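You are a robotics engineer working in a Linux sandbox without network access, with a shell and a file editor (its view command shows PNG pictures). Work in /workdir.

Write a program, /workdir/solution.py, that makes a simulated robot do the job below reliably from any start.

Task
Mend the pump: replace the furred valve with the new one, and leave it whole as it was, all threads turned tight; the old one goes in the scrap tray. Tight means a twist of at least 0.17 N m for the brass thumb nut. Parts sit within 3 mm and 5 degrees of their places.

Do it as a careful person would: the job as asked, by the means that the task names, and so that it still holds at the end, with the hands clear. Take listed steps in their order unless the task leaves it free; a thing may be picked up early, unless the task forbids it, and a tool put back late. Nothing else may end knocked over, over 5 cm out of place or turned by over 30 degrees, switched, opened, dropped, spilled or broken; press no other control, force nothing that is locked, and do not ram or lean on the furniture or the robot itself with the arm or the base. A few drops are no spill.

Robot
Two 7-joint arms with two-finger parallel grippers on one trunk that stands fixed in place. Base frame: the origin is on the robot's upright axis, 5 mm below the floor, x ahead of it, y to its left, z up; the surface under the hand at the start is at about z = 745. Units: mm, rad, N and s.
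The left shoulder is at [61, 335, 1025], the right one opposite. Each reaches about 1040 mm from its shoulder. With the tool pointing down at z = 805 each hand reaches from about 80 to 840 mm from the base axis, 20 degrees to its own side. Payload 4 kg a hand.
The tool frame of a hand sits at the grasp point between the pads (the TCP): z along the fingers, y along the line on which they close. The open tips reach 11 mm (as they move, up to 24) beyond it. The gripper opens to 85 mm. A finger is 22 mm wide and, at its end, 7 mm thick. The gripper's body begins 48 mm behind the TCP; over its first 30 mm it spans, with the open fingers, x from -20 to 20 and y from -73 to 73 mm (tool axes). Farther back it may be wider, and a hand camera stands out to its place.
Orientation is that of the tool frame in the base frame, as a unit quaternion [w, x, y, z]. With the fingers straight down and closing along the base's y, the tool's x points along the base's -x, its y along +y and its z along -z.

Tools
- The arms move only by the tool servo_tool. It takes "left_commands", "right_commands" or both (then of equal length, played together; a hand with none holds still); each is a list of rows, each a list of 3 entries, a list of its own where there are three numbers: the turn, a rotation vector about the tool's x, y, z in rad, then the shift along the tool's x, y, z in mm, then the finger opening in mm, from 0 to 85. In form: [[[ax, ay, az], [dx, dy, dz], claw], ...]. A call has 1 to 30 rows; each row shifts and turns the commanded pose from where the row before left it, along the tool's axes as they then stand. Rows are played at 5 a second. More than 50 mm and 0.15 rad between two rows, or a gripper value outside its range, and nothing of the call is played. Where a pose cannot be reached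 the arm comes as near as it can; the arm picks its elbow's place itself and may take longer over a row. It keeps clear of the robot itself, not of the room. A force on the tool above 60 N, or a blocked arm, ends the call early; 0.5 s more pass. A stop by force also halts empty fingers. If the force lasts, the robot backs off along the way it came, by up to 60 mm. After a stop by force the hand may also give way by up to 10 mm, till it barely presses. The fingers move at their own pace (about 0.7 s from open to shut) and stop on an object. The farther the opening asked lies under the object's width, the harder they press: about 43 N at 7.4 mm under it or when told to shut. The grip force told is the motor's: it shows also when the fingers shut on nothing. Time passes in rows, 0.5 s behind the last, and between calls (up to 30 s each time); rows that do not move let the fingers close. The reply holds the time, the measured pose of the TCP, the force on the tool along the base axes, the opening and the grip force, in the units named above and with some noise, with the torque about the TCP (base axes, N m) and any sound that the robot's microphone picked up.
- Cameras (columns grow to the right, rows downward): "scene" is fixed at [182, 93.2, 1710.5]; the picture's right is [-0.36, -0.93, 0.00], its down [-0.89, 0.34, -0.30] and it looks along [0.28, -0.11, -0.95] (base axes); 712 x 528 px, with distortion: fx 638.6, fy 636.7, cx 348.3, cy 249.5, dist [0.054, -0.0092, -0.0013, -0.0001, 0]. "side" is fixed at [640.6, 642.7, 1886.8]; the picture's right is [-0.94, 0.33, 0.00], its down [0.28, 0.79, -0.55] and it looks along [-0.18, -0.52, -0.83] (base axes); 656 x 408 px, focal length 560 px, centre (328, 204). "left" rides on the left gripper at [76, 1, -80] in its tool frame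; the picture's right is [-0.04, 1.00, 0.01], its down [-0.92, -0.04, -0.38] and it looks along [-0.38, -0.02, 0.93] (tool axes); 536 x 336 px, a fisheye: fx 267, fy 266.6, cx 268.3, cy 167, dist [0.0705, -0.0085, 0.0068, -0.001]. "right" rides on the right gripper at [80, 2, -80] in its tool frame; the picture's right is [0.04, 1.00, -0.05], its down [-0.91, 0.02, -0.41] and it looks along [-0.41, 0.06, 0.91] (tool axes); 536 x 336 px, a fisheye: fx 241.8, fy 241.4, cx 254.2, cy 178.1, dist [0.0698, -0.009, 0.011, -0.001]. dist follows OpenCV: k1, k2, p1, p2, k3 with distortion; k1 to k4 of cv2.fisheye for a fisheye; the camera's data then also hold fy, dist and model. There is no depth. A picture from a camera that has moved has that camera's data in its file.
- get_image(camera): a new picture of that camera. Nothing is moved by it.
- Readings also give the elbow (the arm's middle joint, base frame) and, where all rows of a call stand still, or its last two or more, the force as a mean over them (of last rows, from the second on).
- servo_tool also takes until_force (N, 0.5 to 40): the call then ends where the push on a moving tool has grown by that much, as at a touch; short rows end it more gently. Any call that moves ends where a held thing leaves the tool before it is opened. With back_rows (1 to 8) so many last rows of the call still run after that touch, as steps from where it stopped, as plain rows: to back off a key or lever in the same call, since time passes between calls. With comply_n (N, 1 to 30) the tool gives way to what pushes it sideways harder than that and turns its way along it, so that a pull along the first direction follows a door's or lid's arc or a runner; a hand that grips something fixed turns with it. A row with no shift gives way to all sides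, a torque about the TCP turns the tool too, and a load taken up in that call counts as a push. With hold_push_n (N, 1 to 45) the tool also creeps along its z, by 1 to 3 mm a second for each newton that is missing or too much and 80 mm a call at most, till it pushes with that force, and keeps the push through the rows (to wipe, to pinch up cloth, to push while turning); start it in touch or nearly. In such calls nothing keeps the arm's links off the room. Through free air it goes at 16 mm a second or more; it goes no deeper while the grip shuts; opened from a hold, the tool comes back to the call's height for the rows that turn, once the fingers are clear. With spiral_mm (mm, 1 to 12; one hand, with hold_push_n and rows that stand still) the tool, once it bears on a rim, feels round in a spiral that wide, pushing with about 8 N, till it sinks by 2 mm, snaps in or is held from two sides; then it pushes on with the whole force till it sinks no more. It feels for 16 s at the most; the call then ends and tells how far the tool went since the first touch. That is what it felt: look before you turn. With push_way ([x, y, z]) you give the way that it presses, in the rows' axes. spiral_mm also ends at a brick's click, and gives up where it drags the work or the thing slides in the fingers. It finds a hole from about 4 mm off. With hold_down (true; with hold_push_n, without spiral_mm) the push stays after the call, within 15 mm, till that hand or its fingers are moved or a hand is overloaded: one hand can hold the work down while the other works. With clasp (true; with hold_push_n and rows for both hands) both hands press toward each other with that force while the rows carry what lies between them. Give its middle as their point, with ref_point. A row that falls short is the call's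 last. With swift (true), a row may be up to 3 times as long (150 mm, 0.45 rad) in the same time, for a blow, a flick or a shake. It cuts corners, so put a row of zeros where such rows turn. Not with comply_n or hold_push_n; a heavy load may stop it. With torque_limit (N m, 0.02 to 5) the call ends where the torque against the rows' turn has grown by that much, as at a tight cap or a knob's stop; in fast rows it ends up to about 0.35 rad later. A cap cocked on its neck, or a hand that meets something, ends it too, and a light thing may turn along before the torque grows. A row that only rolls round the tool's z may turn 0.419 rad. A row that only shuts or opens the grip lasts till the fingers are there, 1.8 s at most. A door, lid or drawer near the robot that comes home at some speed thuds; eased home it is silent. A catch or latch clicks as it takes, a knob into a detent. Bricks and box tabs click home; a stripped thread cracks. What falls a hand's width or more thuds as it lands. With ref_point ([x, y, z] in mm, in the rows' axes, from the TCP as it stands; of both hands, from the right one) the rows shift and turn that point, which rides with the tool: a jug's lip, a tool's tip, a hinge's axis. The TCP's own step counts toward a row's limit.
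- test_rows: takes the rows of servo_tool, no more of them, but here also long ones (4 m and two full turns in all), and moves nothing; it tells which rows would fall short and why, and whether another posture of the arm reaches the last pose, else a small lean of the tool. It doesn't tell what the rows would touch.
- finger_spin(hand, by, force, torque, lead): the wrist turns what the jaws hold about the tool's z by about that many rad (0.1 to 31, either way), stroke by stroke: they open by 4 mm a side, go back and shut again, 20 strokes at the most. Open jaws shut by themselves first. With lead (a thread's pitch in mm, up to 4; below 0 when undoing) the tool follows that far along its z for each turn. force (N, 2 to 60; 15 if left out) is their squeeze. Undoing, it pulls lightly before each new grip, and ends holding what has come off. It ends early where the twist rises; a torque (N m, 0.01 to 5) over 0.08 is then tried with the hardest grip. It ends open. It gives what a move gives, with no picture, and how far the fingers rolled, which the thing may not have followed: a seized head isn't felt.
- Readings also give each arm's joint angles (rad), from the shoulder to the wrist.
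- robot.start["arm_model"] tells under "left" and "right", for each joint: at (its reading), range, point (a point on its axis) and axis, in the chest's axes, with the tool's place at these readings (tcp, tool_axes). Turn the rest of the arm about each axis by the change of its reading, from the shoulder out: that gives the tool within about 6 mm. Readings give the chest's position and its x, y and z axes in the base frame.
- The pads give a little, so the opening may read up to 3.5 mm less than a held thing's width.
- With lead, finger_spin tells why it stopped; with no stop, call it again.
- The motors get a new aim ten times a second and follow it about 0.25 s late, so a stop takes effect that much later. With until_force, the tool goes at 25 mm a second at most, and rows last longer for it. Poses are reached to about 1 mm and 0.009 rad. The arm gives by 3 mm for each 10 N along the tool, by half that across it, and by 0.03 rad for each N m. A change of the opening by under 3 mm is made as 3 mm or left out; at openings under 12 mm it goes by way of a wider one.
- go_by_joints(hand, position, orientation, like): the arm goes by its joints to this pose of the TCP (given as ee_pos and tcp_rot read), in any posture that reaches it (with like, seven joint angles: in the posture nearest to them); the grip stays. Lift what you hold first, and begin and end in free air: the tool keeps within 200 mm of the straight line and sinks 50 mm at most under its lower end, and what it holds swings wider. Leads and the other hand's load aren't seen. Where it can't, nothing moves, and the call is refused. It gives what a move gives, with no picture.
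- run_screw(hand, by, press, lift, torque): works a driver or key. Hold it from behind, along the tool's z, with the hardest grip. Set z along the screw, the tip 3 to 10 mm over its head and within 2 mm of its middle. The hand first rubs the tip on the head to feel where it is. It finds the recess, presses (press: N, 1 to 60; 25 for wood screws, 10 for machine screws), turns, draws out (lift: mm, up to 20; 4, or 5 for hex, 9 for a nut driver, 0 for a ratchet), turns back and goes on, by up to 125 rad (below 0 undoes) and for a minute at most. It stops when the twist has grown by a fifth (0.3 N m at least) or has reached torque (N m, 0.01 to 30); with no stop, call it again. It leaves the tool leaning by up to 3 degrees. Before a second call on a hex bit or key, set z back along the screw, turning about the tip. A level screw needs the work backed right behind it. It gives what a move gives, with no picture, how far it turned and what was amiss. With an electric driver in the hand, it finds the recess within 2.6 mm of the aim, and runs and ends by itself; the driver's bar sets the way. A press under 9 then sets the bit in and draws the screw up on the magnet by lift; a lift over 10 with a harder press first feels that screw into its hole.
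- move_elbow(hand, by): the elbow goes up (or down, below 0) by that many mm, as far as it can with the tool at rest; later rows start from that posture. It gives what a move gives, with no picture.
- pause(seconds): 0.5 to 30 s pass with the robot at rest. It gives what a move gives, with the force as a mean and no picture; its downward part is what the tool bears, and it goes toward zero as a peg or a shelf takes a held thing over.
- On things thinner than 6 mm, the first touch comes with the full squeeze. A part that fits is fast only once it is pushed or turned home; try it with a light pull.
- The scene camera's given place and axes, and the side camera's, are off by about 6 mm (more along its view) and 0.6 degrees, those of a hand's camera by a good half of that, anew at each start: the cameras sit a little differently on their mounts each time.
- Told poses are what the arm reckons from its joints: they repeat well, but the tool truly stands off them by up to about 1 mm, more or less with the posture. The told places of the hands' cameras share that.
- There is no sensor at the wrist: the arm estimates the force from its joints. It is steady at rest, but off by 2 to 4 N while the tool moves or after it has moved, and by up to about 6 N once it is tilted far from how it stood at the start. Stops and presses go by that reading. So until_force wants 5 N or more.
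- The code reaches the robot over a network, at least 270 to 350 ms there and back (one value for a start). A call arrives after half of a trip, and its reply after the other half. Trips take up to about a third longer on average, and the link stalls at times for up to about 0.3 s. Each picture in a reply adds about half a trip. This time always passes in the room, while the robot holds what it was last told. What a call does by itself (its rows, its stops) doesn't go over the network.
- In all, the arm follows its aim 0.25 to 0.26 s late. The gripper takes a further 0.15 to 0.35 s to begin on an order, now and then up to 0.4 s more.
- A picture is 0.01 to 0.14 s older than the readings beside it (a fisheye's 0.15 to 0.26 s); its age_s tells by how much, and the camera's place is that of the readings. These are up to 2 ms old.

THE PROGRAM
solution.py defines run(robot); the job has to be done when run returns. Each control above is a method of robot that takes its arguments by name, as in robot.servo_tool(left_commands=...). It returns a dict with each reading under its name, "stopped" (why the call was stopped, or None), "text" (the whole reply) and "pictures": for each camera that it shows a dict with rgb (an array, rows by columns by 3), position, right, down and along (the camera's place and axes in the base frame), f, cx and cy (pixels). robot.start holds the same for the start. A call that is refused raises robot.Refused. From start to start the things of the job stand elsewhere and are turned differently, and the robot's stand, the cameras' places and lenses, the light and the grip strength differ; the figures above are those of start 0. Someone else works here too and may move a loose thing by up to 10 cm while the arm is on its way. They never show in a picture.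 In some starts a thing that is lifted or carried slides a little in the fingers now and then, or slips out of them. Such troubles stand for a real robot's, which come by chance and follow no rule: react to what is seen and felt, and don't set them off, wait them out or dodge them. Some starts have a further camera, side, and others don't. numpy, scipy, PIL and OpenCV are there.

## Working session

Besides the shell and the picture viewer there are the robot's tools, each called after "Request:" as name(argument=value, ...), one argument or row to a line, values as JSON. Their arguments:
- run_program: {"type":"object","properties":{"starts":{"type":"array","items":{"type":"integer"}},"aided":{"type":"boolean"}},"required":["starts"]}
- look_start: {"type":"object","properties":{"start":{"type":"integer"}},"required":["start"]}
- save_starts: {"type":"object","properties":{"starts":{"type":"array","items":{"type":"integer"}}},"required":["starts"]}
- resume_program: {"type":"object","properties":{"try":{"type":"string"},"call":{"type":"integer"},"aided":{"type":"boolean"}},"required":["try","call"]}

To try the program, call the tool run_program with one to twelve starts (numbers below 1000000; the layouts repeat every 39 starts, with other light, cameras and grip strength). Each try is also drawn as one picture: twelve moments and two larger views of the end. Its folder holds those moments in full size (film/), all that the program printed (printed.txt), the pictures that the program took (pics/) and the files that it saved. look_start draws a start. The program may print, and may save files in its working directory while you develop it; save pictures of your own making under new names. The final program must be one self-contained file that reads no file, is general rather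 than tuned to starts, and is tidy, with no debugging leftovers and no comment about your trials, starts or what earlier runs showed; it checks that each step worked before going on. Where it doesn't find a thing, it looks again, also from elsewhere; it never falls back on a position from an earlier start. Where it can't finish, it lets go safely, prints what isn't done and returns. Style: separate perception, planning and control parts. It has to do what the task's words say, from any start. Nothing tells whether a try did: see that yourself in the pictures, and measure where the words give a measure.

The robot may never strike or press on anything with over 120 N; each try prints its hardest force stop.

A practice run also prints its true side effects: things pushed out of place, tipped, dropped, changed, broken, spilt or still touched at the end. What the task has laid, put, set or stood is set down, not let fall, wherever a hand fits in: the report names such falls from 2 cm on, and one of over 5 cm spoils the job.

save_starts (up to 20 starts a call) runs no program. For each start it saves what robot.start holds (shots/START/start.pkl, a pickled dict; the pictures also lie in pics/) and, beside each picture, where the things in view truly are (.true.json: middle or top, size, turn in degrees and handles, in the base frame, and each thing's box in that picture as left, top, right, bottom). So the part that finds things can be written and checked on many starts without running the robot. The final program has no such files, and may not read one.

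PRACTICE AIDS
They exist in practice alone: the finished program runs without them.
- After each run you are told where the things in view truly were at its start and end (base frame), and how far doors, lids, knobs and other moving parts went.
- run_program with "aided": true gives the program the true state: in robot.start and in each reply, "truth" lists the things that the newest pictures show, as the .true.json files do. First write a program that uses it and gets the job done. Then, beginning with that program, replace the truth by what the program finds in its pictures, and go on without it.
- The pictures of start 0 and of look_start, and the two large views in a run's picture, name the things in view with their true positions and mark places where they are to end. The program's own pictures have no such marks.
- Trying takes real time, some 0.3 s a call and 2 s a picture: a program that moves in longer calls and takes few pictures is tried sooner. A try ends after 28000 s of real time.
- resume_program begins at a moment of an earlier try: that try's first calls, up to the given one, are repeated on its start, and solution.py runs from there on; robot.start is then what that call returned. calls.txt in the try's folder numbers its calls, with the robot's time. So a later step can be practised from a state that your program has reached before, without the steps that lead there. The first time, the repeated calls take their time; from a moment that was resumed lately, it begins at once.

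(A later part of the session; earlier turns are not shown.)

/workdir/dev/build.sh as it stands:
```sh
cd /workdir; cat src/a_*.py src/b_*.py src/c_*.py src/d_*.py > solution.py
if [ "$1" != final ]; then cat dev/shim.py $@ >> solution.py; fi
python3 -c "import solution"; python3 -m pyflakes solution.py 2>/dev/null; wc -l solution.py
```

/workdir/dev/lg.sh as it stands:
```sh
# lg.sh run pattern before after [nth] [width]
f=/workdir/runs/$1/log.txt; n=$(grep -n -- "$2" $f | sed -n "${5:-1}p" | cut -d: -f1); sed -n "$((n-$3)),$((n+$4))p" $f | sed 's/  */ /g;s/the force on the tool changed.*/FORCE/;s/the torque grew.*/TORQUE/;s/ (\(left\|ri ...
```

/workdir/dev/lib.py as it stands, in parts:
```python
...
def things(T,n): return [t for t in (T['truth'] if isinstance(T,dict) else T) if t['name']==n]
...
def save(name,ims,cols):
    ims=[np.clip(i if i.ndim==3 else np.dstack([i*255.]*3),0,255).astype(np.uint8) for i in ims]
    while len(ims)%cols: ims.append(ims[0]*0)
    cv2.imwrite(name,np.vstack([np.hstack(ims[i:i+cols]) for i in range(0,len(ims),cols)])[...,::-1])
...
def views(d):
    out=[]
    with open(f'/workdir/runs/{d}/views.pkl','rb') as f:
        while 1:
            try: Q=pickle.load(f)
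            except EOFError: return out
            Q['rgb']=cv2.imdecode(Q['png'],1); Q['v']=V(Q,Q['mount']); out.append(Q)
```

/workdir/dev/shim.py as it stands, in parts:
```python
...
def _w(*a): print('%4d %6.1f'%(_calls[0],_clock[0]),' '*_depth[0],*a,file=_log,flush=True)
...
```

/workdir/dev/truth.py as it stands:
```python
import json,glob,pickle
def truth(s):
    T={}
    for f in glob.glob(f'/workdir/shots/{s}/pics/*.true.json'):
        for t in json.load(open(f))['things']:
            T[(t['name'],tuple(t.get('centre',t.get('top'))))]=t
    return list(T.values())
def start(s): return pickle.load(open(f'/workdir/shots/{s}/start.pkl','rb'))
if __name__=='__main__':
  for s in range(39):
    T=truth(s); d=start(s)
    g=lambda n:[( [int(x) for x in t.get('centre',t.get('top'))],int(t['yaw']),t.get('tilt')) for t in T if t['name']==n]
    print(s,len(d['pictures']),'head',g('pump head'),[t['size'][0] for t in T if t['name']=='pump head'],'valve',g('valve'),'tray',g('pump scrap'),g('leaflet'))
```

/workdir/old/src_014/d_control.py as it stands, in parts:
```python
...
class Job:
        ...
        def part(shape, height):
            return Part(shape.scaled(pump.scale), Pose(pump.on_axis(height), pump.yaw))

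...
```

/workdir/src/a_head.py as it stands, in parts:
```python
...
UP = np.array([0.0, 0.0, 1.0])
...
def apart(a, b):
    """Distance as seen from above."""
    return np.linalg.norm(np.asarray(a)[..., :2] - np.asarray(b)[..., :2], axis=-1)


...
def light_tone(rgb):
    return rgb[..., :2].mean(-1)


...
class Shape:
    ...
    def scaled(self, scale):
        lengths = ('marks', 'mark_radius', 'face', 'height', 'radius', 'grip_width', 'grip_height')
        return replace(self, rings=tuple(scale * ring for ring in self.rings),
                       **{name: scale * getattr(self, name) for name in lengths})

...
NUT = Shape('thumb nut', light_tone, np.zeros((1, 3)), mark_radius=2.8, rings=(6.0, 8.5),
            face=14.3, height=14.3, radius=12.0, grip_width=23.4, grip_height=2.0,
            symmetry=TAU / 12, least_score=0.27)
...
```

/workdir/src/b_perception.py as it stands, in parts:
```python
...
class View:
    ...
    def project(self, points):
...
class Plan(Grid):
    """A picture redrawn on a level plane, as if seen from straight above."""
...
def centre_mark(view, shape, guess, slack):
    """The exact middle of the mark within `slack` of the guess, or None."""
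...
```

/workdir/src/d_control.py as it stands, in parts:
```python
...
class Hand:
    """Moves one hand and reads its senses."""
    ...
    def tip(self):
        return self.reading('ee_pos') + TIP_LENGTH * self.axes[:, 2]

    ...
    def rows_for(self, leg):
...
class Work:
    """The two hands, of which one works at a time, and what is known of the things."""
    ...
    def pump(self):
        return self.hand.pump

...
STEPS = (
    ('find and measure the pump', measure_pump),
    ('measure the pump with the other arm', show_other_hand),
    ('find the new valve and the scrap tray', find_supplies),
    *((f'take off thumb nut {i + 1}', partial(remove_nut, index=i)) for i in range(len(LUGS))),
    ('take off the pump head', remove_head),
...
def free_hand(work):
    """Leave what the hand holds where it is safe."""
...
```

```bash
cd /workdir && for s in 25 26 29; do sh dev/lg.sh 020_start$s '> start_thread' 0 14 1 150 | grep -v approach; done; grep "PIC.*\(quarter\|pics\)" runs/020_start27/log.txt | cut -c1-150; sh dev/lg.sh 020_start27 'quarter' 1 8 2 150; sh dev/lg.sh 020_start27 'quarter' 1 6 3 150;  tail -4 runs/020_start27/log.txt | cut -c1-300; cat > dev/t24.py <<'E'
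from lib import *
ims=[]
for s in (25,26,27,29):
    vs=[Q for Q in views(f'020_start{s}') if Q['tag']=='pics']
    c=np.array([t for t in things(vs[0],'brass thumb nut') if t['tilt']>45][0]['centre'])
    for Q in vs[:6]:
        u,v=Q['v'].project(c); ims.append(cv2.resize(cv2.getRectSubPix(Q['rgb'],(50,50),(float(u),float(v))),None,fx=4,fy=4,interpolation=cv2.INTER_CUBIC))
for Q in vs[12:18]:
    print(things(Q,'valve'))
    u,v=Q['v'].project(np.array([548.5,124.6,745])); ims.append(cv2.resize(cv2.getRectSubPix(Q['rgb'],(200,200),(float(u),float(v))),None,fx=1,fy=1,interpolation=cv2.INTER_CUBIC))
save('/tmp/a.png',ims,6)
E
cd dev; python3 t24.py
```

```text
 131 306.4 > start_thread 0
 132 313.2 . r 30 [524.7 -95.3 885.3] y-23 l0.3 F [-1.7 1.7 -0.6] T -0.19 w 23.7 g 41.8
 133 315.2 . r 6 [521.2 -82.5 854.6] y-2 l0.1 F [0. 2. 0.9] T -0.05 w 23.7 g 41.7
 133 315.2 > check_hold
 134 315.2 PIC 36 check_hold [('brass t', [521.0, -82.0, 860.0], 73.0, 180)]
 134 315.2 fit thumb nut 1 rays d [-0. 0.2 -0.4] dyaw 0.0 [Pose([521.2 -82.3 852.4] yaw 88.3 tilt 0.0 s0.00) 0.06]
 134 315.2 > feel 844.39 3
 135 318.8 . r 13 [521.6 -82.5 843.4] y-2 l0.1 F [-0.5 3.3 0.3] T -0.14 w 23.7 g 41.5 stopped in row 12: FORCE
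 135 318.8 < feel -0.99
 136 324.2 . r 19 [521.8 -82.3 842.5] y58 l0.1 F [0.4 1.2 1.9] T -0.07 w 23.7 g 41.7
 136 324.2 > thread_holds
 137 325.4 . r 2 [521.8 -82.3 842.5] y58 l0.1 F [ 3.3 2.4 -9.4] T -0.11 w 23.7 g 42.3
 137 325.4 < thread_holds True
 136 342.0 > start_thread 0
 137 345.7 . l 14 [504.9 -10.9 851.7] y-68 l0.0 F [-0.2 -2.2 1.8] T -0.49 w 22.4 g 50.0
 137 345.7 > check_hold
 138 345.7 PIC 36 check_hold [('brass t', [505.0, -12.0, 857.0], -172.0, 180)]
 138 345.7 fit thumb nut 1 rays d [0.2 0.1 0. ] dyaw 0.0 [Pose([505.1 -10.8 849.9] yaw 322.5 tilt 0.0 s0.00) 0.07]
 138 345.7 > feel 841.54 3
 139 349.0 . l 13 [504.4 -10.1 841.1] y-68 l0.0 F [-0.2 -1. 2.4] T -0.42 w 22.4 g 49.7 stopped in row 9: FORCE
 139 349.0 < feel -0.44
 140 354.3 . l 19 [504.4 -10.6 840.7] y-8 l0.2 F [-2.6 0.3 7.6] T -0.4 w 22.4 g 49.9
 140 354.3 > thread_holds
 141 355.5 . l 2 [504.4 -10.6 840.8] y-8 l0.2 F [-0.2 -3.2 -8.5] T -0.42 w 22.4 g 50.8
 141 355.5 < thread_holds True
 142 358.1 . l 1 [504.6 -10.6 841. ] y-8 l0.2 F [-0.2 -1.4 3.3] T -0.36 w 32.5 g 0.1
 132 324.0 > start_thread 0
 133 330.8 . r 30 [488.7 -63.7 851.1] y2 l0.2 F [-3.2 0.6 -1.7] T 0.04 w 22.8 g 42.8
 133 330.8 > check_hold
 134 330.8 PIC 36 check_hold [('brass t', [488.0, -64.0, 854.0], -42.0, 180)]
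 134 330.8 fit thumb nut 1 rays d [-0. -0.2 -1.8] dyaw 0.0 [Pose([488.6 -63.9 847.2] yaw 61.8 tilt 0.0 s0.00) 0.09]
 134 330.8 > feel 842.84 3
 135 334.0 . r 12 [489.1 -63.6 841.2] y2 l0.2 F [-3.2 0.3 -0.5] T 0.03 w 22.8 g 42.5 stopped in row 9: FORCE
 135 334.0 < feel -1.64
 136 339.7 . r 19 [489. -63.5 840.5] y62 l0.0 F [-1.6 -0.3 1.8] T -0.03 w 22.8 g 42.5
 136 339.7 > thread_holds
 137 340.9 . r 2 [489. -63.5 840.5] y62 l0.0 F [ 1. 0.7 -9.4] T 0.0 w 22.8 g 42.9
 137 340.9 < thread_holds True
 138 343.1 . r 1 [489. -63.5 840.5] y62 l0.0 F [-2.1 0. -0.6] T 0.01 w 32.9 g 0.1
  77  234.4    PIC 16 quarter [('brass t', [543.0, 66.0, 747.0], -135.0, 0)]
  81  243.2    PIC 17 quarter [('brass t', [544.0, 66.0, 796.0], -148.0, 86)]
  86  259.0    PIC 18 pics [('brass t', [543.0, 66.0, 751.0], -149.0, 90)]
  88  260.9    PIC 19 pics [('brass t', [543.0, 66.0, 751.0], -149.0, 90)]
  90  262.9    PIC 20 pics [('brass t', [543.0, 66.0, 751.0], -149.0, 90)]
  92  265.0    PIC 21 pics [('pump he', [494.0, -54.0, 852.0], -76.0, 0)]
  94  267.8    PIC 22 pics []
  96  271.1    PIC 23 pics [('brass t', [447.0, -27.0, 852.0], -179.0, 0)]
 100  279.9    PIC 24 quarter []
 104  288.4    PIC 25 quarter []
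 109  305.1    PIC 26 pics []
 111  307.2    PIC 27 pics []
 113  309.3    PIC 28 pics [('brass t', [491.0, 109.0, 751.0], -145.0, 90)]
 115  311.3    PIC 29 pics [('pump he', [494.0, -54.0, 852.0], -76.0, 0)]
 117  314.0    PIC 30 pics []
 119  317.3    PIC 31 pics [('brass t', [447.0, -27.0, 852.0], -179.0, 0)]
 309  701.5    PIC 117 quarter [('valve', [366.0, 47.0, 751.0], 161.0, 0)]
 314  712.2    PIC 118 quarter [('valve', [365.0, 51.0, 795.0], -167.0, 93)]
 80 243.2 . r 14 [544.7 65.9 797. ] y121 l57.3 F [-0.8 -3.9 -0.7] T 0.22 w 22.8 g 42.1
 81 243.2 PIC 17 quarter [('brass t', [544.0, 66.0, 796.0], -148.0, 86)]
 81 243.2 > approach [544. 65.8 739.1] 2
 82 249.7 . r 29 [544.5 65.3 752.2] y121 l57.4 F [-0.6 -5.5 0.9] T 0.31 w 22.8 g 42.4 stopped in row 26: FORCE
 83 251.3 . r 7 [544.4 65.3 752.2] y121 l57.4 F [ 0.1 -4.7 1.3] T 0.19 w 22.8 g 43.4 stopped in row 3: FORCE
 83 251.3 < approach True
 84 252.8 . r 1 [544.4 65.3 752.1] y121 l57.4 F [ 0.6 -4.6 0.7] T 0.18 w 38.1 g 0.0
 85 259.0 . r 26 [544. 66.3 903.1] y-116 l0.3 F [-1.2 0.4 1. ] T 0.04 w 85.0 g 0.0
 86 259.0 PIC 18 pics [('brass t', [543.0, 66.0, 751.0], -149.0, 90)]
 87 260.9 . r 2 [584.5 45.3 902.8] y-116 l0.2 F [-2.2 0.4 1.5] T 0.05 w 85.0 g 0.0
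 99 279.9 . r 24 [544.4 65.9 786.3] y121 l28.6 F [-3.8 -1. 1.6] T -0.28 w 35.7 g 0.0
 100 279.9 PIC 24 quarter []
 100 279.9 > approach [544. 65.8 746.4]
 101 283.0 . r 8 [544.3 65.9 745.7] y121 l28.6 F [-3.6 0.1 3.5] T -0.14 w 35.7 g 0.0
 101 283.0 < approach False
 102 284.8 . r 1 [544.2 65.8 746.1] y121 l28.6 F [-3.4 0.6 2.2] T -0.1 w 0.0 g 34.2
 103 288.4 . r 14 [544. 65.7 797.6] y121 l57.1 F [-0.6 -5.8 -0.2] T 0.33 w 0.0 g 34.9
 104 288.4 PIC 25 quarter []
  File "solution.py", line 842, in settle
    raise Trouble(f'the {self.side} arm falls short of its aim')
<run_path>.Trouble: the right arm falls short of its aim

[]
[]
[]
[]
[]
[]
```

View /tmp/a.png

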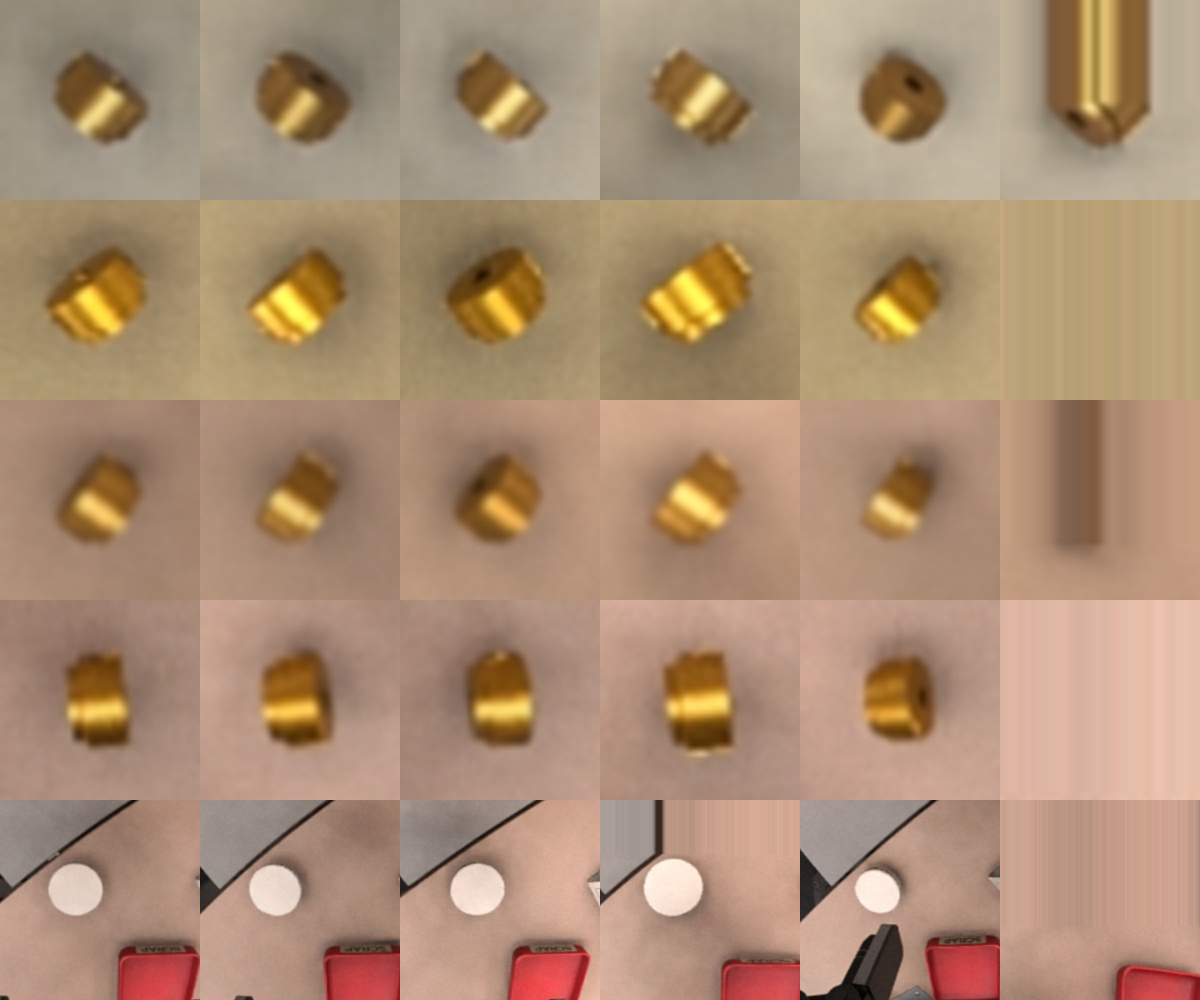

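```bash
cd /workdir && grep -B3 -A1 "out of reach" runs/020_start27/log.txt | sed 's/  */ /g' | cut -c1-260
```

```text
 310 704.5 . r 8 [366.3 46.8 746.3] y101 l31.6 F [-3.3 -0.5 2.7] T -0.14 w 65.5 g 0.0 q [ 0.2 0.8 -0.4 2. -0.9 0.3 -1. ]
 310 704.5 < approach False
 311 706.8 . r 1 [365.8 46.6 746.5] y101 l31.6 F [-2. 0.3 4.5] T -0.1 w 51.4 g 42.5 q [ 0.2 0.8 -0.4 2. -0.9 0.2 -1. ]
 312 711.0 . r 16 [365.6 46.5 796.1] y101 l61.8 F [-0.2 -3.2 -1.2] T 0.11 w 51.4 g 42.7 q [ 1.3 1.5 0.6 0.5 0.1 2. -2.3] right hand out of reach, approached as far as the arm can: row 16 (row 16: joint 6 at its end (1 is at the sho
 313 712.2 . r 2 [365.6 46.5 795.8] y101 l61.6 F [-0.2 -3.1 -1.1] T 0.09 w 51.4 g 42.7 q [ 1.3 1.5 0.6 0.5 0.1 2. -2.3]
--
 316 718.9 . r 14 [365.4 51.1 765.9] y102 l61.2 F [-2.1 -3.9 -1. ] T 0.33 w 51.4 g 42.2 q [ 1.4 1.5 0.6 0.5 0.1 2. -2.4] stopped in row 3 (right hand): the force on the tool changed by as much as was asked; the commanded pose now l
 316 718.9 < approach True
 317 720.5 . r 1 [365.4 50.5 765.9] y102 l61.3 F [-0.8 -3.4 0. ] T 0.18 w 68.2 g 0.1 q [ 1.4 1.5 0.6 0.5 0.1 2. -2.4]
 318 722.6 . r 30 [367.6 37. 894.7] y101 l61.6 F [-1.6 -5.1 -2.1] T 0.3 w 68.2 g 0.2 q [ 1.4 1.3 0.8 0.7 0.1 2.1 -2.2] right hand out of reach, approached as far as the arm can: row 5 (row 5: joint 6 at its end (1 is at the shoul
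 319 725.1 . r 8 [367.7 36.9 893.9] y157 l44.4 F [ 0.7 -2.9 -0.1] T 0.07 w 85.0 g 0.0 q [ 1.3 1. 0.5 1. 0.1 1.8 -1.4]
```

```bash
cd /workdir && cat > dev/drop.py <<'E'
_rng=None; _plan={}
_play=Hand.play
def _play2(self,legs,**stop):
    hold=self.hold
    if hold and not stop and not hold.part.fitted and _in.stack()[2].function=='travel' and _in.stack()[3].function in('set_down','insert','start_thread','hover') and _want(hold.part):
        rows=[row for leg in legs for row in self.rows_for(leg)][:30]
        k=int(_rng.integers(1,max(2,len(rows)-4)))
        rows=rows[:k]+[[a,b,self.width+14] for a,b,_ in rows[k:k+2]]+[[[0,0,0],[0,0,0],self.width+14]]
        self.robot.servo_tool(**{self.side+'_commands':rows})
        self.reply=self.robot.servo_tool(**{self.side+'_commands':[[[0,0,0],[0,0,0],0]]})
        nm={'thumb nut':'brass thumb nut','new valve':'valve'}.get(hold.part.shape.name,hold.part.shape.name)
        T={}
        for cam in ['scene',self.side]+['side']*('side' in self.robot.start['pictures']):
            for t in self.robot.get_image(camera=cam)['truth']:
                if t['name']==nm: T[tuple(t['centre'])]=t
        f=self.pump.foot
        print('DROP',nm,k,len(rows),'r%.0f z%.0f'%(apart(self.tip,f),self.tip[2]-f[2]),['d%.0f r%.0f z%.0f t%d'%(apart(t['centre'],self.tip),apart(t['centre'],f),t['centre'][2]-f[2],t['tilt']) for t in T.values() if nm[0]!='b' or not any(np.linalg.norm(np.array(t['centre'])-c)<4 for c in _known+[s-7*UP for s in self.pump.studs])])
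        _known.extend(np.array(c) for c in T)
        _w('DROP',list(T.values()))
        return ''
    return _play(self,legs,**stop)
_known=[]
Hand.play=_play2
E
cat > dev/x4.py <<'E'
def _want(part): return True
def retrieve(w,p): pass
def _run(robot):
    global _rng
    _rng=np.random.default_rng(int(robot.start['left_ee_pos'][0]*100))
    w=Work(robot)
    for name,st in STEPS[:9]:
        try: st(w)
        except Trouble as e:
            if 'slipped' not in str(e): print(name,e); free_hand(w)
E
sh dev/build.sh dev/drop.py dev/x4.py; grep -h "left the tool" runs/01[4-8]*/log.txt | sed 's/  */ /g' | cut -c1-140
```

```text
1709 solution.py
 69 186.9 . r 2 [521.1 43.2 894.7] y75 l0.2 F [ 0.5 1.2 -0.4] T -0.07 w 0.0 g 34.0 heard: thud stopped in row 2 (right hand): the held thing
 69 186.9 ! set_down Trouble('stopped in row 2 (right hand): the held thing left the tool; the commanded pose is now the measured one')
 69 186.9 ! park Trouble('stopped in row 2 (right hand): the held thing left the tool; the commanded pose is now the measured one')
 69 186.9 ! remove_nut Trouble('stopped in row 2 (right hand): the held thing left the tool; the commanded pose is now the measured one')
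 115 421.0 . l 11 [419.7 103. 904.2] y-62 l0.4 F [-3.5 -0.2 -1.4] T -0.03 w 0.0 g 26.4 stopped in row 2 (left hand): the held thing left the
 138 455.4 . l 12 [418.2 102.9 904. ] y90 l0.2 F [-2.9 -0.9 0.9] T -0.09 w 0.0 g 24.0 stopped in row 3 (left hand): the held thing left the 
 160 483.3 . l 12 [418.7 102.8 898.5] y90 l0.1 F [-1.8 -0.7 -0.1] T -0.19 w 0.0 g 27.2 stopped in row 3 (left hand): the held thing left the
 182 513.9 . l 18 [419.9 102.9 899.9] y-150 l0.3 F [-2.6 -0.9 -0.8] T -0.01 w 0.0 g 24.7 stopped in row 3 (left hand): the held thing left t
 204 544.3 . l 12 [418.4 102.7 899.7] y60 l0.3 F [-3. -1.3 -1.8] T -0.09 w 0.0 g 26.4 stopped in row 3 (left hand): the held thing left the 
 226 572.5 . l 12 [418.3 103.1 898.5] y90 l0.3 F [-2. -0.6 -1.3] T 0.05 w 0.0 g 26.1 stopped in row 3 (left hand): the held thing left the t
 118 452.2 . r 14 [577.9 -90.1 909. ] y-6 l0.7 F [-1.1 -1.4 0.1] T -0.1 w 0.0 g 34.5 stopped in row 5 (right hand): the held thing left the 
 141 493.1 . r 15 [574.5 -92.8 895.5] y-120 l0.3 F [0.3 0.7 0.7] T -0.05 w 0.0 g 34.7 stopped in row 6 (right hand): the held thing left the
 169 541.1 . r 15 [573.2 -94.6 894.9] y-150 l0.0 F [-0.8 -0.9 0.4] T 0.01 w 0.0 g 34.5 stopped in row 6 (right hand): the held thing left th
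 196 584.0 . r 15 [ 553.6 -118.8 898.5] y-90 l0.2 F [0.3 0.2 0. ] T -0.12 w 0.0 g 33.3 stopped in row 7 (right hand): the held thing left th
 219 622.9 . r 15 [572.2 -95.4 894.5] y-120 l0.0 F [-1.2 0.7 1.1] T -0.05 w 0.0 g 31.4 stopped in row 6 (right hand): the held thing left th
 66 209.3 . r 14 [592.6 19. 895.2] y-4 l0.1 F [-1.6 -1.6 0.9] T -0.04 w 0.0 g 34.2 stopped in row 6 (right hand): the held thing left the to
 182 573.8 . r 14 [559.7 127.7 833.9] y-157 l0.2 F [ 0.4 -0.3 0.6] T -0.01 w 0.0 g 33.6 stopped in row 3 (right hand): the held thing left t
 195 584.4 . r 13 [428.3 111.7 890. ] y-41 l11.6 F [ 0.4 -1.3 1.3] T 0.04 w 0.0 g 38.0 heard: thud stopped in row 9 (right hand): the held t
 183 555.1 . r 13 [389.7 -11.8 839.1] y-5 l0.2 F [ 0. -0.9 -0.2] T 0.15 w 0.0 g 28.3 q [ 0.1 0.9 -1.1 1.7 0.8 1.1 1.6] stopped in row 3 (rig
 196 571.9 . r 13 [389.5 -11.4 838.7] y-5 l0.3 F [-0.6 -0.6 -0.5] T 0.1 w 0.0 g 30.0 q [ 0.1 0.9 -1.1 1.7 0.8 1.1 1.6] stopped in row 3 (rig
 219 651.5 . r 15 [526.8 36.8 873. ] y-4 l0.2 F [-1.4 -0.7 -0.5] T 0.03 w 0.0 g 30.0 q [ 0.6 0.8 -0.2 1.1 0.1 1.2 2.3] stopped in row 5 (rig
```

Request:
run_program(
  starts=[31,32,33,34,35,37,20,16],
  aided=true,
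)

```text
start 31: the program ran to its end; ended at 535 s after 186 calls; force stops 0; side effects: pump old plate was dropped, not set down; picture: runs/021_start31/film.png
truly, at the start (base frame, mm): valve middle [457.0, 195.0, 743.0], turned 70.0 degrees; pump head middle [431.0, 27.0, 842.0], turned -86.0 degrees; brass thumb nut middle [468.0, 30.0, 841.0], turned -169.0 degrees; brass thumb nut middle [390.0, 61.0, 841.0], turned -86.0 degrees; brass thumb nut middle [396.0, -12.0, 841.0], turned -86.0 degrees; pump scrap top [425.0, -143.0, 736.0], turned -85.0 degrees; spacer tube middle [404.0, -253.0, 778.0], turned -91.0 degrees; spacer tube middle [404.0, -300.0, 778.0], turned -91.0 degrees; scrap tray middle [425.0, -143.0, 744.0], turned -85.0 degrees; spacer tube middle [403.0, -347.0, 778.0], turned -91.0 degrees; spacer holder middle [404.0, -300.0, 744.0], turned -91.0 degrees; vent dome middle [551.0, -279.0, 751.0], turned -87.0 degrees; red plug middle [660.0, 391.0, 739.0], turned -86.0 degrees; sealing washer middle [288.0, -328.0, 736.0], turned -48.0 degrees; white plug middle [655.0, 461.0, 739.0], turned -86.0 degrees; sealing washer middle [329.0, -370.0, 736.0], turned -121.0 degrees
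truly, at the end (base frame, mm): valve middle [431.0, 57.0, 832.0], turned 91.0 degrees; pump head middle [576.0, 117.0, 754.0], turned -80.0 degrees; brass thumb nut middle [550.0, -12.0, 739.0], turned 113.0 degrees; brass thumb nut middle [341.0, 149.0, 739.0], turned 143.0 degrees; brass thumb nut middle [406.0, -83.0, 743.0], turned 47.0 degrees; furred valve middle [427.0, -59.0, 753.0], turned -117.0 degrees; pump scrap top [425.0, -145.0, 736.0], turned -84.0 degrees; scrap tray middle [425.0, -145.0, 744.0], turned -84.0 degrees; spacer tube middle [404.0, -253.0, 778.0], turned -91.0 degrees; thumb nut middle [382.0, -567.0, 740.0], turned -114.0 degrees; leaflet middle [761.0, 34.0, 868.0], turned -86.0 degrees; vent base middle [523.0, -519.0, 781.0], turned -122.0 degrees; spacer tube middle [404.0, -300.0, 778.0], turned -91.0 degrees; sealing washer middle [312.0, -489.0, 736.0], turned -72.0 degrees; spacer holder middle [404.0, -300.0, 744.0], turned -91.0 degrees; vent dome middle [551.0, -279.0, 751.0], turned -87.0 degrees
DROP brass thumb nut 5 8 r134 z127 ['d2 r133 z7 t180']
DROP brass thumb nut 4 7 r136 z150 ['d16 r147 z7 t0']
DROP brass thumb nut 5 8 r135 z128 ['d101 r101 z12 t90']
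DROP pump head 6 9 r153 z149 ['d25 r178 z22 t0']
DROP furred valve 2 5 r68 z149 ['d18 r86 z21 t26']
DROP valve 9 12 r0 z150 ['d31 r31 z100 t0']
real 616 s, clock 534, calls 186

start 32: the program ran to its end; ended at 493 s after 175 calls; force stops 0; side effects: pump nut0 was dropped, not set down; pump nut2 was dropped, not set down; pump nut1 was dropped, not set down; picture: runs/021_start32/film.png
truly, at the start (base frame, mm): valve middle [596.0, 24.0, 751.0], turned 28.0 degrees; pump head middle [487.0, 45.0, 855.0], turned -76.0 degrees; brass thumb nut middle [525.0, 54.0, 854.0], turned 85.0 degrees; brass thumb nut middle [439.0, 73.0, 854.0], turned -76.0 degrees; brass thumb nut middle [458.0, -3.0, 854.0], turned -76.0 degrees; pump scrap top [458.0, -98.0, 743.0], turned 70.0 degrees; spacer tube middle [527.0, -244.0, 787.0], turned -95.0 degrees; spacer tube middle [523.0, -294.0, 787.0], turned -95.0 degrees; scrap tray middle [458.0, -98.0, 751.0], turned 70.0 degrees; spacer tube middle [518.0, -344.0, 787.0], turned -95.0 degrees; spacer holder middle [523.0, -294.0, 752.0], turned -95.0 degrees; sealing washer middle [399.0, -319.0, 743.0], turned -30.0 degrees; vent dome middle [655.0, -305.0, 758.0], turned -5.0 degrees; sealing washer middle [424.0, -421.0, 743.0], turned -67.0 degrees
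truly, at the end (base frame, mm): valve middle [558.0, 26.0, 751.0], turned 32.0 degrees; pump head middle [620.0, 156.0, 769.0], turned -3.0 degrees; brass thumb nut middle [536.0, 140.0, 746.0], turned -72.0 degrees; brass thumb nut middle [370.0, 126.0, 746.0], turned -146.0 degrees; brass thumb nut middle [362.0, -6.0, 746.0], turned -157.0 degrees; furred valve middle [477.0, 42.0, 839.0], turned -74.0 degrees; pump scrap top [458.0, -98.0, 743.0], turned 70.0 degrees; scrap tray middle [458.0, -98.0, 751.0], turned 70.0 degrees; leaflet middle [808.0, 125.0, 864.0], turned -85.0 degrees; spacer tube middle [527.0, -244.0, 787.0], turned -95.0 degrees; thumb nut middle [472.0, -578.0, 746.0], turned -87.0 degrees; spacer tube middle [523.0, -294.0, 787.0], turned -95.0 degrees; sealing washer middle [424.0, -421.0, 743.0], turned -67.0 degrees; sealing washer middle [512.0, -442.0, 743.0], turned -84.0 degrees; spacer holder middle [523.0, -294.0, 752.0], turned -95.0 degrees; spacer tube middle [518.0, -344.0, 787.0], turned -95.0 degrees
DROP brass thumb nut 2 5 r74 z157 ['d51 r113 z7 t0']
DROP brass thumb nut 6 9 r136 z110 ['d2 r137 z7 t0']
DROP brass thumb nut 4 7 r136 z157 ['d10 r126 z7 t0']
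DROP pump head 2 5 r64 z157 ['d120 r181 z30 t134']
DROP furred valve 1 4 r29 z157 ['d28 r1 z100 t0']
DROP valve 6 9 r60 z157 ['d22 r81 z12 t0']
real 555 s, clock 491, calls 175

start 33: the program ran to its end; ended at 492 s after 176 calls; force stops 0; side effects: pump old plate was dropped, not set down; picture: runs/021_start33/film.png
truly, at the start (base frame, mm): valve middle [619.0, -20.0, 757.0], turned 78.0 degrees; pump head middle [461.0, -55.0, 856.0], turned -85.0 degrees; brass thumb nut middle [499.0, -52.0, 854.0], turned 7.0 degrees; brass thumb nut middle [421.0, -21.0, 855.0], turned 65.0 degrees; brass thumb nut middle [427.0, -95.0, 855.0], turned -59.0 degrees; pump scrap top [375.0, 71.0, 749.0], turned -161.0 degrees; spacer tube middle [379.0, -310.0, 796.0], turned -77.0 degrees; spacer tube middle [391.0, -361.0, 796.0], turned -77.0 degrees; spacer tube middle [403.0, -412.0, 796.0], turned -77.0 degrees; scrap tray middle [375.0, 71.0, 757.0], turned -161.0 degrees; spacer holder middle [391.0, -361.0, 759.0], turned -77.0 degrees
truly, at the end (base frame, mm): valve middle [669.0, -175.0, 758.0], turned -106.0 degrees; pump head middle [529.0, -298.0, 767.0], turned 156.0 degrees; brass thumb nut middle [522.0, -72.0, 753.0], turned -63.0 degrees; brass thumb nut middle [272.0, -149.0, 753.0], turned -54.0 degrees; brass thumb nut middle [376.0, -168.0, 753.0], turned -83.0 degrees; furred valve middle [533.0, 59.0, 757.0], turned 27.0 degrees; pump scrap top [375.0, 71.0, 749.0], turned -161.0 degrees; scrap tray middle [375.0, 71.0, 757.0], turned -161.0 degrees; spacer tube middle [379.0, -310.0, 796.0], turned -77.0 degrees; leaflet middle [793.0, -33.0, 876.0], turned -95.0 degrees; spacer tube middle [391.0, -361.0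, 796.0], turned -77.0 degrees; spacer holder middle [391.0, -361.0, 759.0], turned -77.0 degrees; spacer tube middle [403.0, -412.0, 796.0], turned -77.0 degrees; vent dome middle [597.0, -433.0, 765.0], turned -11.0 degrees; red plug middle [689.0, 310.0, 752.0], turned -85.0 degrees; sealing washer middle [312.0, -428.0, 750.0], turned -64.0 degrees
DROP brass thumb nut 5 8 r82 z150 ['d11 r71 z7 t0']
DROP brass thumb nut 7 10 r137 z105 ['d107 r204 z7 t180']
DROP brass thumb nut 5 8 r135 z127 ['d1 r137 z7 t0']
DROP pump head 2 5 r64 z150 ['d191 r254 z21 t0']
DROP furred valve 2 5 r59 z150 ['d123 r127 z11 t0']
DROP valve 8 11 r34 z150 ['d222 r247 z12 t150']
real 508 s, clock 490, calls 176

start 34: the program ran to its end; ended at 458 s after 167 calls; force stops 0; side effects: none; picture: runs/021_start34/film.png
truly, at the start (base frame, mm): valve middle [383.0, 11.0, 744.0], turned 170.0 degrees; pump head middle [460.0, -144.0, 844.0], turned -99.0 degrees; brass thumb nut middle [498.0, -150.0, 844.0], turned -8.0 degrees; brass thumb nut middle [428.0, -101.0, 843.0], turned -99.0 degrees; brass thumb nut middle [417.0, -174.0, 844.0], turned 173.0 degrees; pump scrap top [585.0, -120.0, 736.0], turned -109.0 degrees; spacer tube middle [400.0, -446.0, 778.0], turned -127.0 degrees; vent dome middle [529.0, -478.0, 751.0], turned -100.0 degrees; spacer tube middle [372.0, -484.0, 778.0], turned -127.0 degrees; spacer tube middle [344.0, -522.0, 778.0], turned -127.0 degrees; spacer holder middle [372.0, -484.0, 745.0], turned -127.0 degrees; leaflet middle [765.0, -181.0, 859.0], turned -96.0 degrees; sealing washer middle [278.0, -469.0, 737.0], turned -55.0 degrees; scrap tray middle [585.0, -120.0, 745.0], turned -109.0 degrees; sealing washer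 middle [305.0, -589.0, 737.0], turned -79.0 degrees
truly, at the end (base frame, mm): valve middle [310.0, 12.0, 744.0], turned 170.0 degrees; pump head middle [454.0, -315.0, 754.0], turned -116.0 degrees; brass thumb nut middle [510.0, -325.0, 744.0], turned -51.0 degrees; brass thumb nut middle [358.0, -77.0, 739.0], turned -164.0 degrees; brass thumb nut middle [552.0, -169.0, 744.0], turned -2.0 degrees; furred valve middle [451.0, -142.0, 828.0], turned -112.0 degrees; pump scrap top [585.0, -120.0, 736.0], turned -109.0 degrees; scrap tray middle [585.0, -120.0, 745.0], turned -109.0 degrees; red plug middle [768.0, 157.0, 739.0], turned -99.0 degrees; leaflet middle [765.0, -181.0, 859.0], turned -96.0 degrees
DROP brass thumb nut 7 10 r91 z151 ['d51 r47 z116 t0']
DROP brass thumb nut 3 6 r136 z151 ['d23 r114 z7 t0']
DROP brass thumb nut 6 9 r136 z106 ['d215 r104 z12 t90']
DROP pump head 6 9 r161 z151 ['d12 r172 z22 t0']
DROP furred valve 1 4 r34 z152 ['d35 r1 z96 t0']
fit the new valve the fingers missed the new valve
real 492 s, clock 458, calls 167

start 35: the program ran to its end; ended at 460 s after 167 calls; force stops 0; side effects: none; picture: runs/021_start35/film.png
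truly, at the start (base frame, mm): valve middle [486.0, 137.0, 746.0], turned -95.0 degrees; pump head middle [398.0, 9.0, 844.0], turned -90.0 degrees; brass thumb nut middle [435.0, 8.0, 844.0], turned 172.0 degrees; brass thumb nut middle [360.0, 45.0, 843.0], turned -90.0 degrees; brass thumb nut middle [360.0, -27.0, 844.0], turned 137.0 degrees; pump scrap top [396.0, -144.0, 739.0], turned -80.0 degrees; vent dome middle [517.0, -331.0, 756.0], turned -21.0 degrees; spacer tube middle [336.0, -308.0, 780.0], turned -103.0 degrees; spacer tube middle [326.0, -353.0, 780.0], turned -103.0 degrees; scrap tray middle [396.0, -144.0, 747.0], turned -80.0 degrees; spacer tube middle [316.0, -398.0, 780.0], turned -103.0 degrees; spacer holder middle [326.0, -353.0, 747.0], turned -103.0 degrees; leaflet middle [698.0, 15.0, 863.0], turned -84.0 degrees; sealing washer middle [242.0, -338.0, 739.0], turned -42.0 degrees; sealing washer middle [296.0, -470.0, 739.0], turned -137.0 degrees; sealing washer middle [229.0, -405.0, 739.0], turned -64.0 degrees
truly, at the end (base frame, mm): valve middle [411.0, 112.0, 746.0], turned -94.0 degrees; pump head middle [307.0, 141.0, 756.0], turned -90.0 degrees; brass thumb nut middle [497.0, -3.0, 742.0], turned 139.0 degrees; brass thumb nut middle [241.0, 48.0, 747.0], turned -110.0 degrees; brass thumb nut middle [272.0, -88.0, 742.0], turned 143.0 degrees; furred valve middle [382.0, 21.0, 834.0], turned -81.0 degrees; pump scrap top [396.0, -144.0, 739.0], turned -80.0 degrees; leaflet middle [698.0, 15.0, 863.0], turned -84.0 degrees; red plug middle [657.0, 352.0, 741.0], turned -90.0 degrees; scrap tray middle [396.0, -144.0, 747.0], turned -80.0 degrees; white plug middle [658.0, 422.0, 741.0], turned -90.0 degrees
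DROP brass thumb nut 7 10 r109 z148 ['d2 r109 z7 t180']
DROP brass thumb nut 6 9 r136 z104 ['d17 r153 z12 t90']
DROP brass thumb nut 5 8 r136 z126 ['d20 r151 z7 t0']
DROP pump head 5 8 r165 z148 ['d12 r156 z21 t0']
DROP furred valve 1 4 r30 z148 ['d44 r15 z99 t0']
fit the new valve the new valve is no longer where it was
real 487 s, clock 459, calls 167

start 37: the program ran to its end; ended at 509 s after 178 calls; force stops 0; side effects: pump nut2 was dropped, not set down; pump nut0 was dropped, not set down; pump nut1 was dropped, not set down; picture: runs/021_start37/film.png
truly, at the start (base frame, mm): valve middle [428.0, -78.0, 759.0], turned 35.0 degrees; pump head middle [494.0, 27.0, 864.0], turned -77.0 degrees; brass thumb nut middle [533.0, 36.0, 865.0], turned -71.0 degrees; brass thumb nut middle [447.0, 56.0, 864.0], turned 58.0 degrees; brass thumb nut middle [464.0, -20.0, 864.0], turned -12.0 degrees; pump scrap top [595.0, 34.0, 751.0], turned -168.0 degrees; spacer tube middle [489.0, -274.0, 793.0], turned -75.0 degrees; spacer tube middle [502.0, -320.0, 793.0], turned -75.0 degrees; spacer tube middle [514.0, -366.0, 793.0], turned -75.0 degrees; spacer holder middle [502.0, -320.0, 760.0], turned -75.0 degrees; sealing washer middle [424.0, -378.0, 752.0], turned -82.0 degrees
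truly, at the end (base frame, mm): valve middle [397.0, -1.0, 761.0], turned -77.0 degrees; pump head middle [507.0, -120.0, 770.0], turned -63.0 degrees; brass thumb nut middle [552.0, 160.0, 760.0], turned -111.0 degrees; brass thumb nut middle [369.0, -8.0, 755.0], turned 20.0 degrees; brass thumb nut middle [167.0, -110.0, 53.0], turned 170.0 degrees; furred valve middle [485.0, 25.0, 847.0], turned -78.0 degrees; pump scrap top [595.0, 34.0, 751.0], turned -168.0 degrees; scrap tray middle [595.0, 34.0, 759.0], turned -168.0 degrees; spacer tube middle [489.0, -274.0, 793.0], turned -75.0 degrees; thumb nut middle [528.0, -533.0, 755.0], turned -26.0 degrees; sealing washer middle [480.0, -462.0, 752.0], turned -36.0 degrees; sealing washer middle [417.0, -428.0, 752.0], turned -51.0 degrees; spacer tube middle [502.0, -320.0, 793.0], turned -75.0 degrees; spacer tube middle [514.0, -366.0, 793.0], turned -75.0 degrees; leaflet middle [828.0, 58.0, 888.0], turned -74.0 degrees; spacer holder middle [502.0, -320.0, 760.0], turned -75.0 degrees
DROP brass thumb nut 5 8 r138 z157 ['d17 r150 z13 t90']
DROP brass thumb nut 6 9 r135 z110 ['d118 r121 z8 t0']
DROP brass thumb nut 6 9 r202 z157 ['d269 r346 z-694 t0']
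DROP pump head 9 12 r175 z117 ['d44 r147 z23 t0']
DROP furred valve 1 4 r28 z158 ['d29 r1 z100 t0']
DROP valve 7 10 r29 z158 ['d74 r92 z14 t150']
real 545 s, clock 507, calls 178

start 20: the program ran to its end; ended at 507 s after 174 calls; force stops 0; side effects: pump head on the floor; pump nut0 on the floor; pump nut1 on the floor; pump nut2 on the floor; picture: runs/021_start20/film.png
truly, at the start (base frame, mm): valve middle [628.0, 159.0, 746.0], turned 141.0 degrees; pump head middle [673.0, 1.0, 851.0], turned -57.0 degrees; brass thumb nut middle [706.0, 23.0, 850.0], turned -143.0 degrees; brass thumb nut middle [618.0, 11.0, 849.0], turned -57.0 degrees; brass thumb nut middle [661.0, -54.0, 851.0], turned 110.0 degrees; pump scrap top [706.0, -160.0, 738.0], turned 97.0 degrees
truly, at the end (base frame, mm): valve middle [641.0, 86.0, 748.0], turned 132.0 degrees; pump head middle [113.0, 823.0, 17.0], turned -130.0 degrees; furred valve middle [665.0, -4.0, 834.0], turned -36.0 degrees; pump scrap top [706.0, -160.0, 738.0], turned 97.0 degrees; scrap tray middle [706.0, -160.0, 746.0], turned 97.0 degrees; leaflet middle [979.0, 144.0, 871.0], turned -59.0 degrees; spacer tube middle [700.0, -309.0, 782.0], turned -15.0 degrees; red plug middle [697.0, 430.0, 740.0], turned -57.0 degrees; spacer tube middle [748.0, -322.0, 782.0], turned -15.0 degrees; spacer holder middle [748.0, -322.0, 747.0], turned -15.0 degrees; spacer tube middle [795.0, -335.0, 782.0], turned -15.0 degrees
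DROP brass thumb nut 1 4 r75 z158 ['d32 r49 z121 t0']
DROP brass thumb nut 5 8 r137 z158 ['d797 r931 z-728 t90', 'd961 r1097 z-728 t90', 'd1129 r1266 z-728 t90']
DROP brass thumb nut 4 7 r148 z158 ['d527 r554 z-727 t90', 'd642 r667 z-727 t90', 'd745 r769 z-727 t90']
DROP pump head 3 6 r103 z157 ['d913 r994 z-716 t0']
DROP furred valve 1 4 r32 z158 ['d32 r1 z101 t0']
DROP valve 7 10 r67 z158 ['d27 r93 z14 t4']
real 517 s, clock 505, calls 174

start 16: the program ran to its end; ended at 462 s after 147 calls; force stops 0; side effects: pump head on the floor; picture: runs/021_start16/film.png
truly, at the start (base frame, mm): valve middle [553.0, -67.0, 743.0], turned 74.0 degrees; pump head middle [584.0, 73.0, 848.0], turned -40.0 degrees; brass thumb nut middle [610.0, 104.0, 848.0], turned 85.0 degrees; brass thumb nut middle [529.0, 68.0, 847.0], turned 156.0 degrees; brass thumb nut middle [589.0, 17.0, 847.0], turned -40.0 degrees; pump scrap top [707.0, -32.0, 735.0], turned -31.0 degrees; scrap tray middle [707.0, -32.0, 743.0], turned -31.0 degrees; spacer tube middle [777.0, -170.0, 781.0], turned -23.0 degrees
truly, at the end (base frame, mm): valve middle [556.0, -65.0, 743.0], turned 75.0 degrees; pump head middle [1292.0, -315.0, 36.0], turned 69.0 degrees; brass thumb nut middle [884.0, 151.0, 743.0], turned -47.0 degrees; brass thumb nut middle [418.0, 2.0, 738.0], turned -175.0 degrees; brass thumb nut middle [458.0, 139.0, 738.0], turned -103.0 degrees; furred valve middle [578.0, 66.0, 831.0], turned -40.0 degrees; pump scrap top [707.0, -32.0, 735.0], turned -31.0 degrees; scrap tray middle [707.0, -32.0, 743.0], turned -31.0 degrees; spacer tube middle [777.0, -170.0, 781.0], turned -23.0 degrees; spacer tube middle [825.0, -191.0, 781.0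], turned -23.0 degrees; white plug middle [431.0, 537.0, 737.0], turned -40.0 degrees; red plug middle [485.0, 492.0, 737.0], turned -40.0 degrees; spacer holder middle [825.0, -191.0, 745.0], turned -23.0 degrees; sealing washer middle [792.0, -284.0, 735.0], turned -28.0 degrees; spacer tube middle [873.0, -212.0, 781.0], turned -23.0 degrees; vent dome middle [892.0, -41.0, 752.0], turned 32.0 degrees
DROP brass thumb nut 2 5 r115 z158 ['d225 r317 z12 t90']
DROP brass thumb nut 4 7 r136 z158 ['d71 r173 z7 t0']
DROP brass thumb nut 5 8 r136 z158 ['d5 r141 z7 t0']
take off the pump head there is no free place on the bench
put the furred valve in the scrap tray the right arm falls short of its aim
fit the new valve the right arm falls short of its aim
real 514 s, clock 462, calls 147
```

```bash
cd /workdir/dev && cat > t25.py <<'E'
from lib import *
import os
from multiprocessing import Pool
def feat(view,top,scale):
    shape=NUT.scaled(scale)
    p=centre_mark(view,shape,top,3)
    if p is None: return None
    plan=Plan(view,p,16,0.3); tone=light_tone(plan.rgb); d=apart(plan.points,p)/scale
    face=np.median(tone[abs(d-6.5)<0.7]); core=np.median(tone[d<1.2])
    r=math.sqrt((((face-tone)/(face-core)>0.5)&(d<6)).sum()/math.pi)*0.3/scale
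    r2=math.sqrt(max(0,(((face-tone)/(face-core))*(d<5.5)).sum())/math.pi)*0.3/scale
    return r,r2,face
def one(d):
    out=[]
    for Q in views(d):
        if Q['tag'] not in('measure','pick_up','check_hold') : continue
        for t in things(Q,'brass thumb nut'):
            c=np.array(t['centre'])
            if apart(c,Q['tip'])<(55 if Q['tag']=='measure' else 8) and (c[2]<790 or Q['tag']=='check_hold') and (t['tilt']<5 or t['tilt']>175):
                f=feat(Q['v'],c+7.15*UP,Q['pump']['scale']); out.append((d,Q['tag'],t['tilt']>90,f))
    return out
D=[d for d in sorted(os.listdir('../runs')) if d[:3] in('017','018','020')]
R=sum(Pool(8).map(one,D),[])
for tag in('measure','pick_up','check_hold'):
    for fl in(False,True):
        a=[r[3] for r in R if r[1]==tag and r[2]==fl]; b=np.array([x for x in a if x])
        print(tag,fl,len(a),len(b),np.percentile(b[:,0],[0,5,50,95,100]),np.percentile(b[:,1],[0,5,50,95,100]))
E
python3 t25.py; nproc; sh lg.sh 021_start16 'no free place' 4 3 1 150
```

```text
measure False 163 163 [2.35 2.47 2.66 2.89 2.95] [2.49 2.6  2.78 2.94 3.01]
measure True 10 10 [2.91 2.93 3.13 3.27 3.27] [3.07 3.11 3.27 3.41 3.43]
pick_up False 70 70 [2.73 2.77 3.   3.11 3.22] [2.85 2.88 3.03 3.23 3.36]
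pick_up True 2 2 [3.19 3.2  3.33 3.46 3.47] [3.11 3.13 3.3  3.47 3.49]
check_hold False 69 69 [2.86 2.92 3.08 3.18 3.29] [2.59 2.8  2.99 3.28 3.43]
check_hold True 3 3 [3.44 3.44 3.48 3.55 3.56] [3.38 3.38 3.39 3.59 3.62]
2
 140 443.0 ! park Trouble('the thumb nut slipped out of the fingers')
 140 443.0 > choose_spot pump head
 141 446.8 . l 7 [586.3 236.3 900.2] y-93 l0.6 F [ 1.2 -2.5 0.2] T 0.06 w 85.2 g 0.1
 142 446.8 PIC 20 choose_spot []
 142 446.8 ! choose_spot Trouble('there is no free place on the bench')
 143 450.9 . l 12 [ 428.8 579.9 1039.5] y-93 l0.3 F [ 2.4 -2. -0.3] T -0.02 w 85.2 g 0.1
 143 450.9 > extract furred valve 86.00
 143 450.9 > take_hold furred valve -2.27
```

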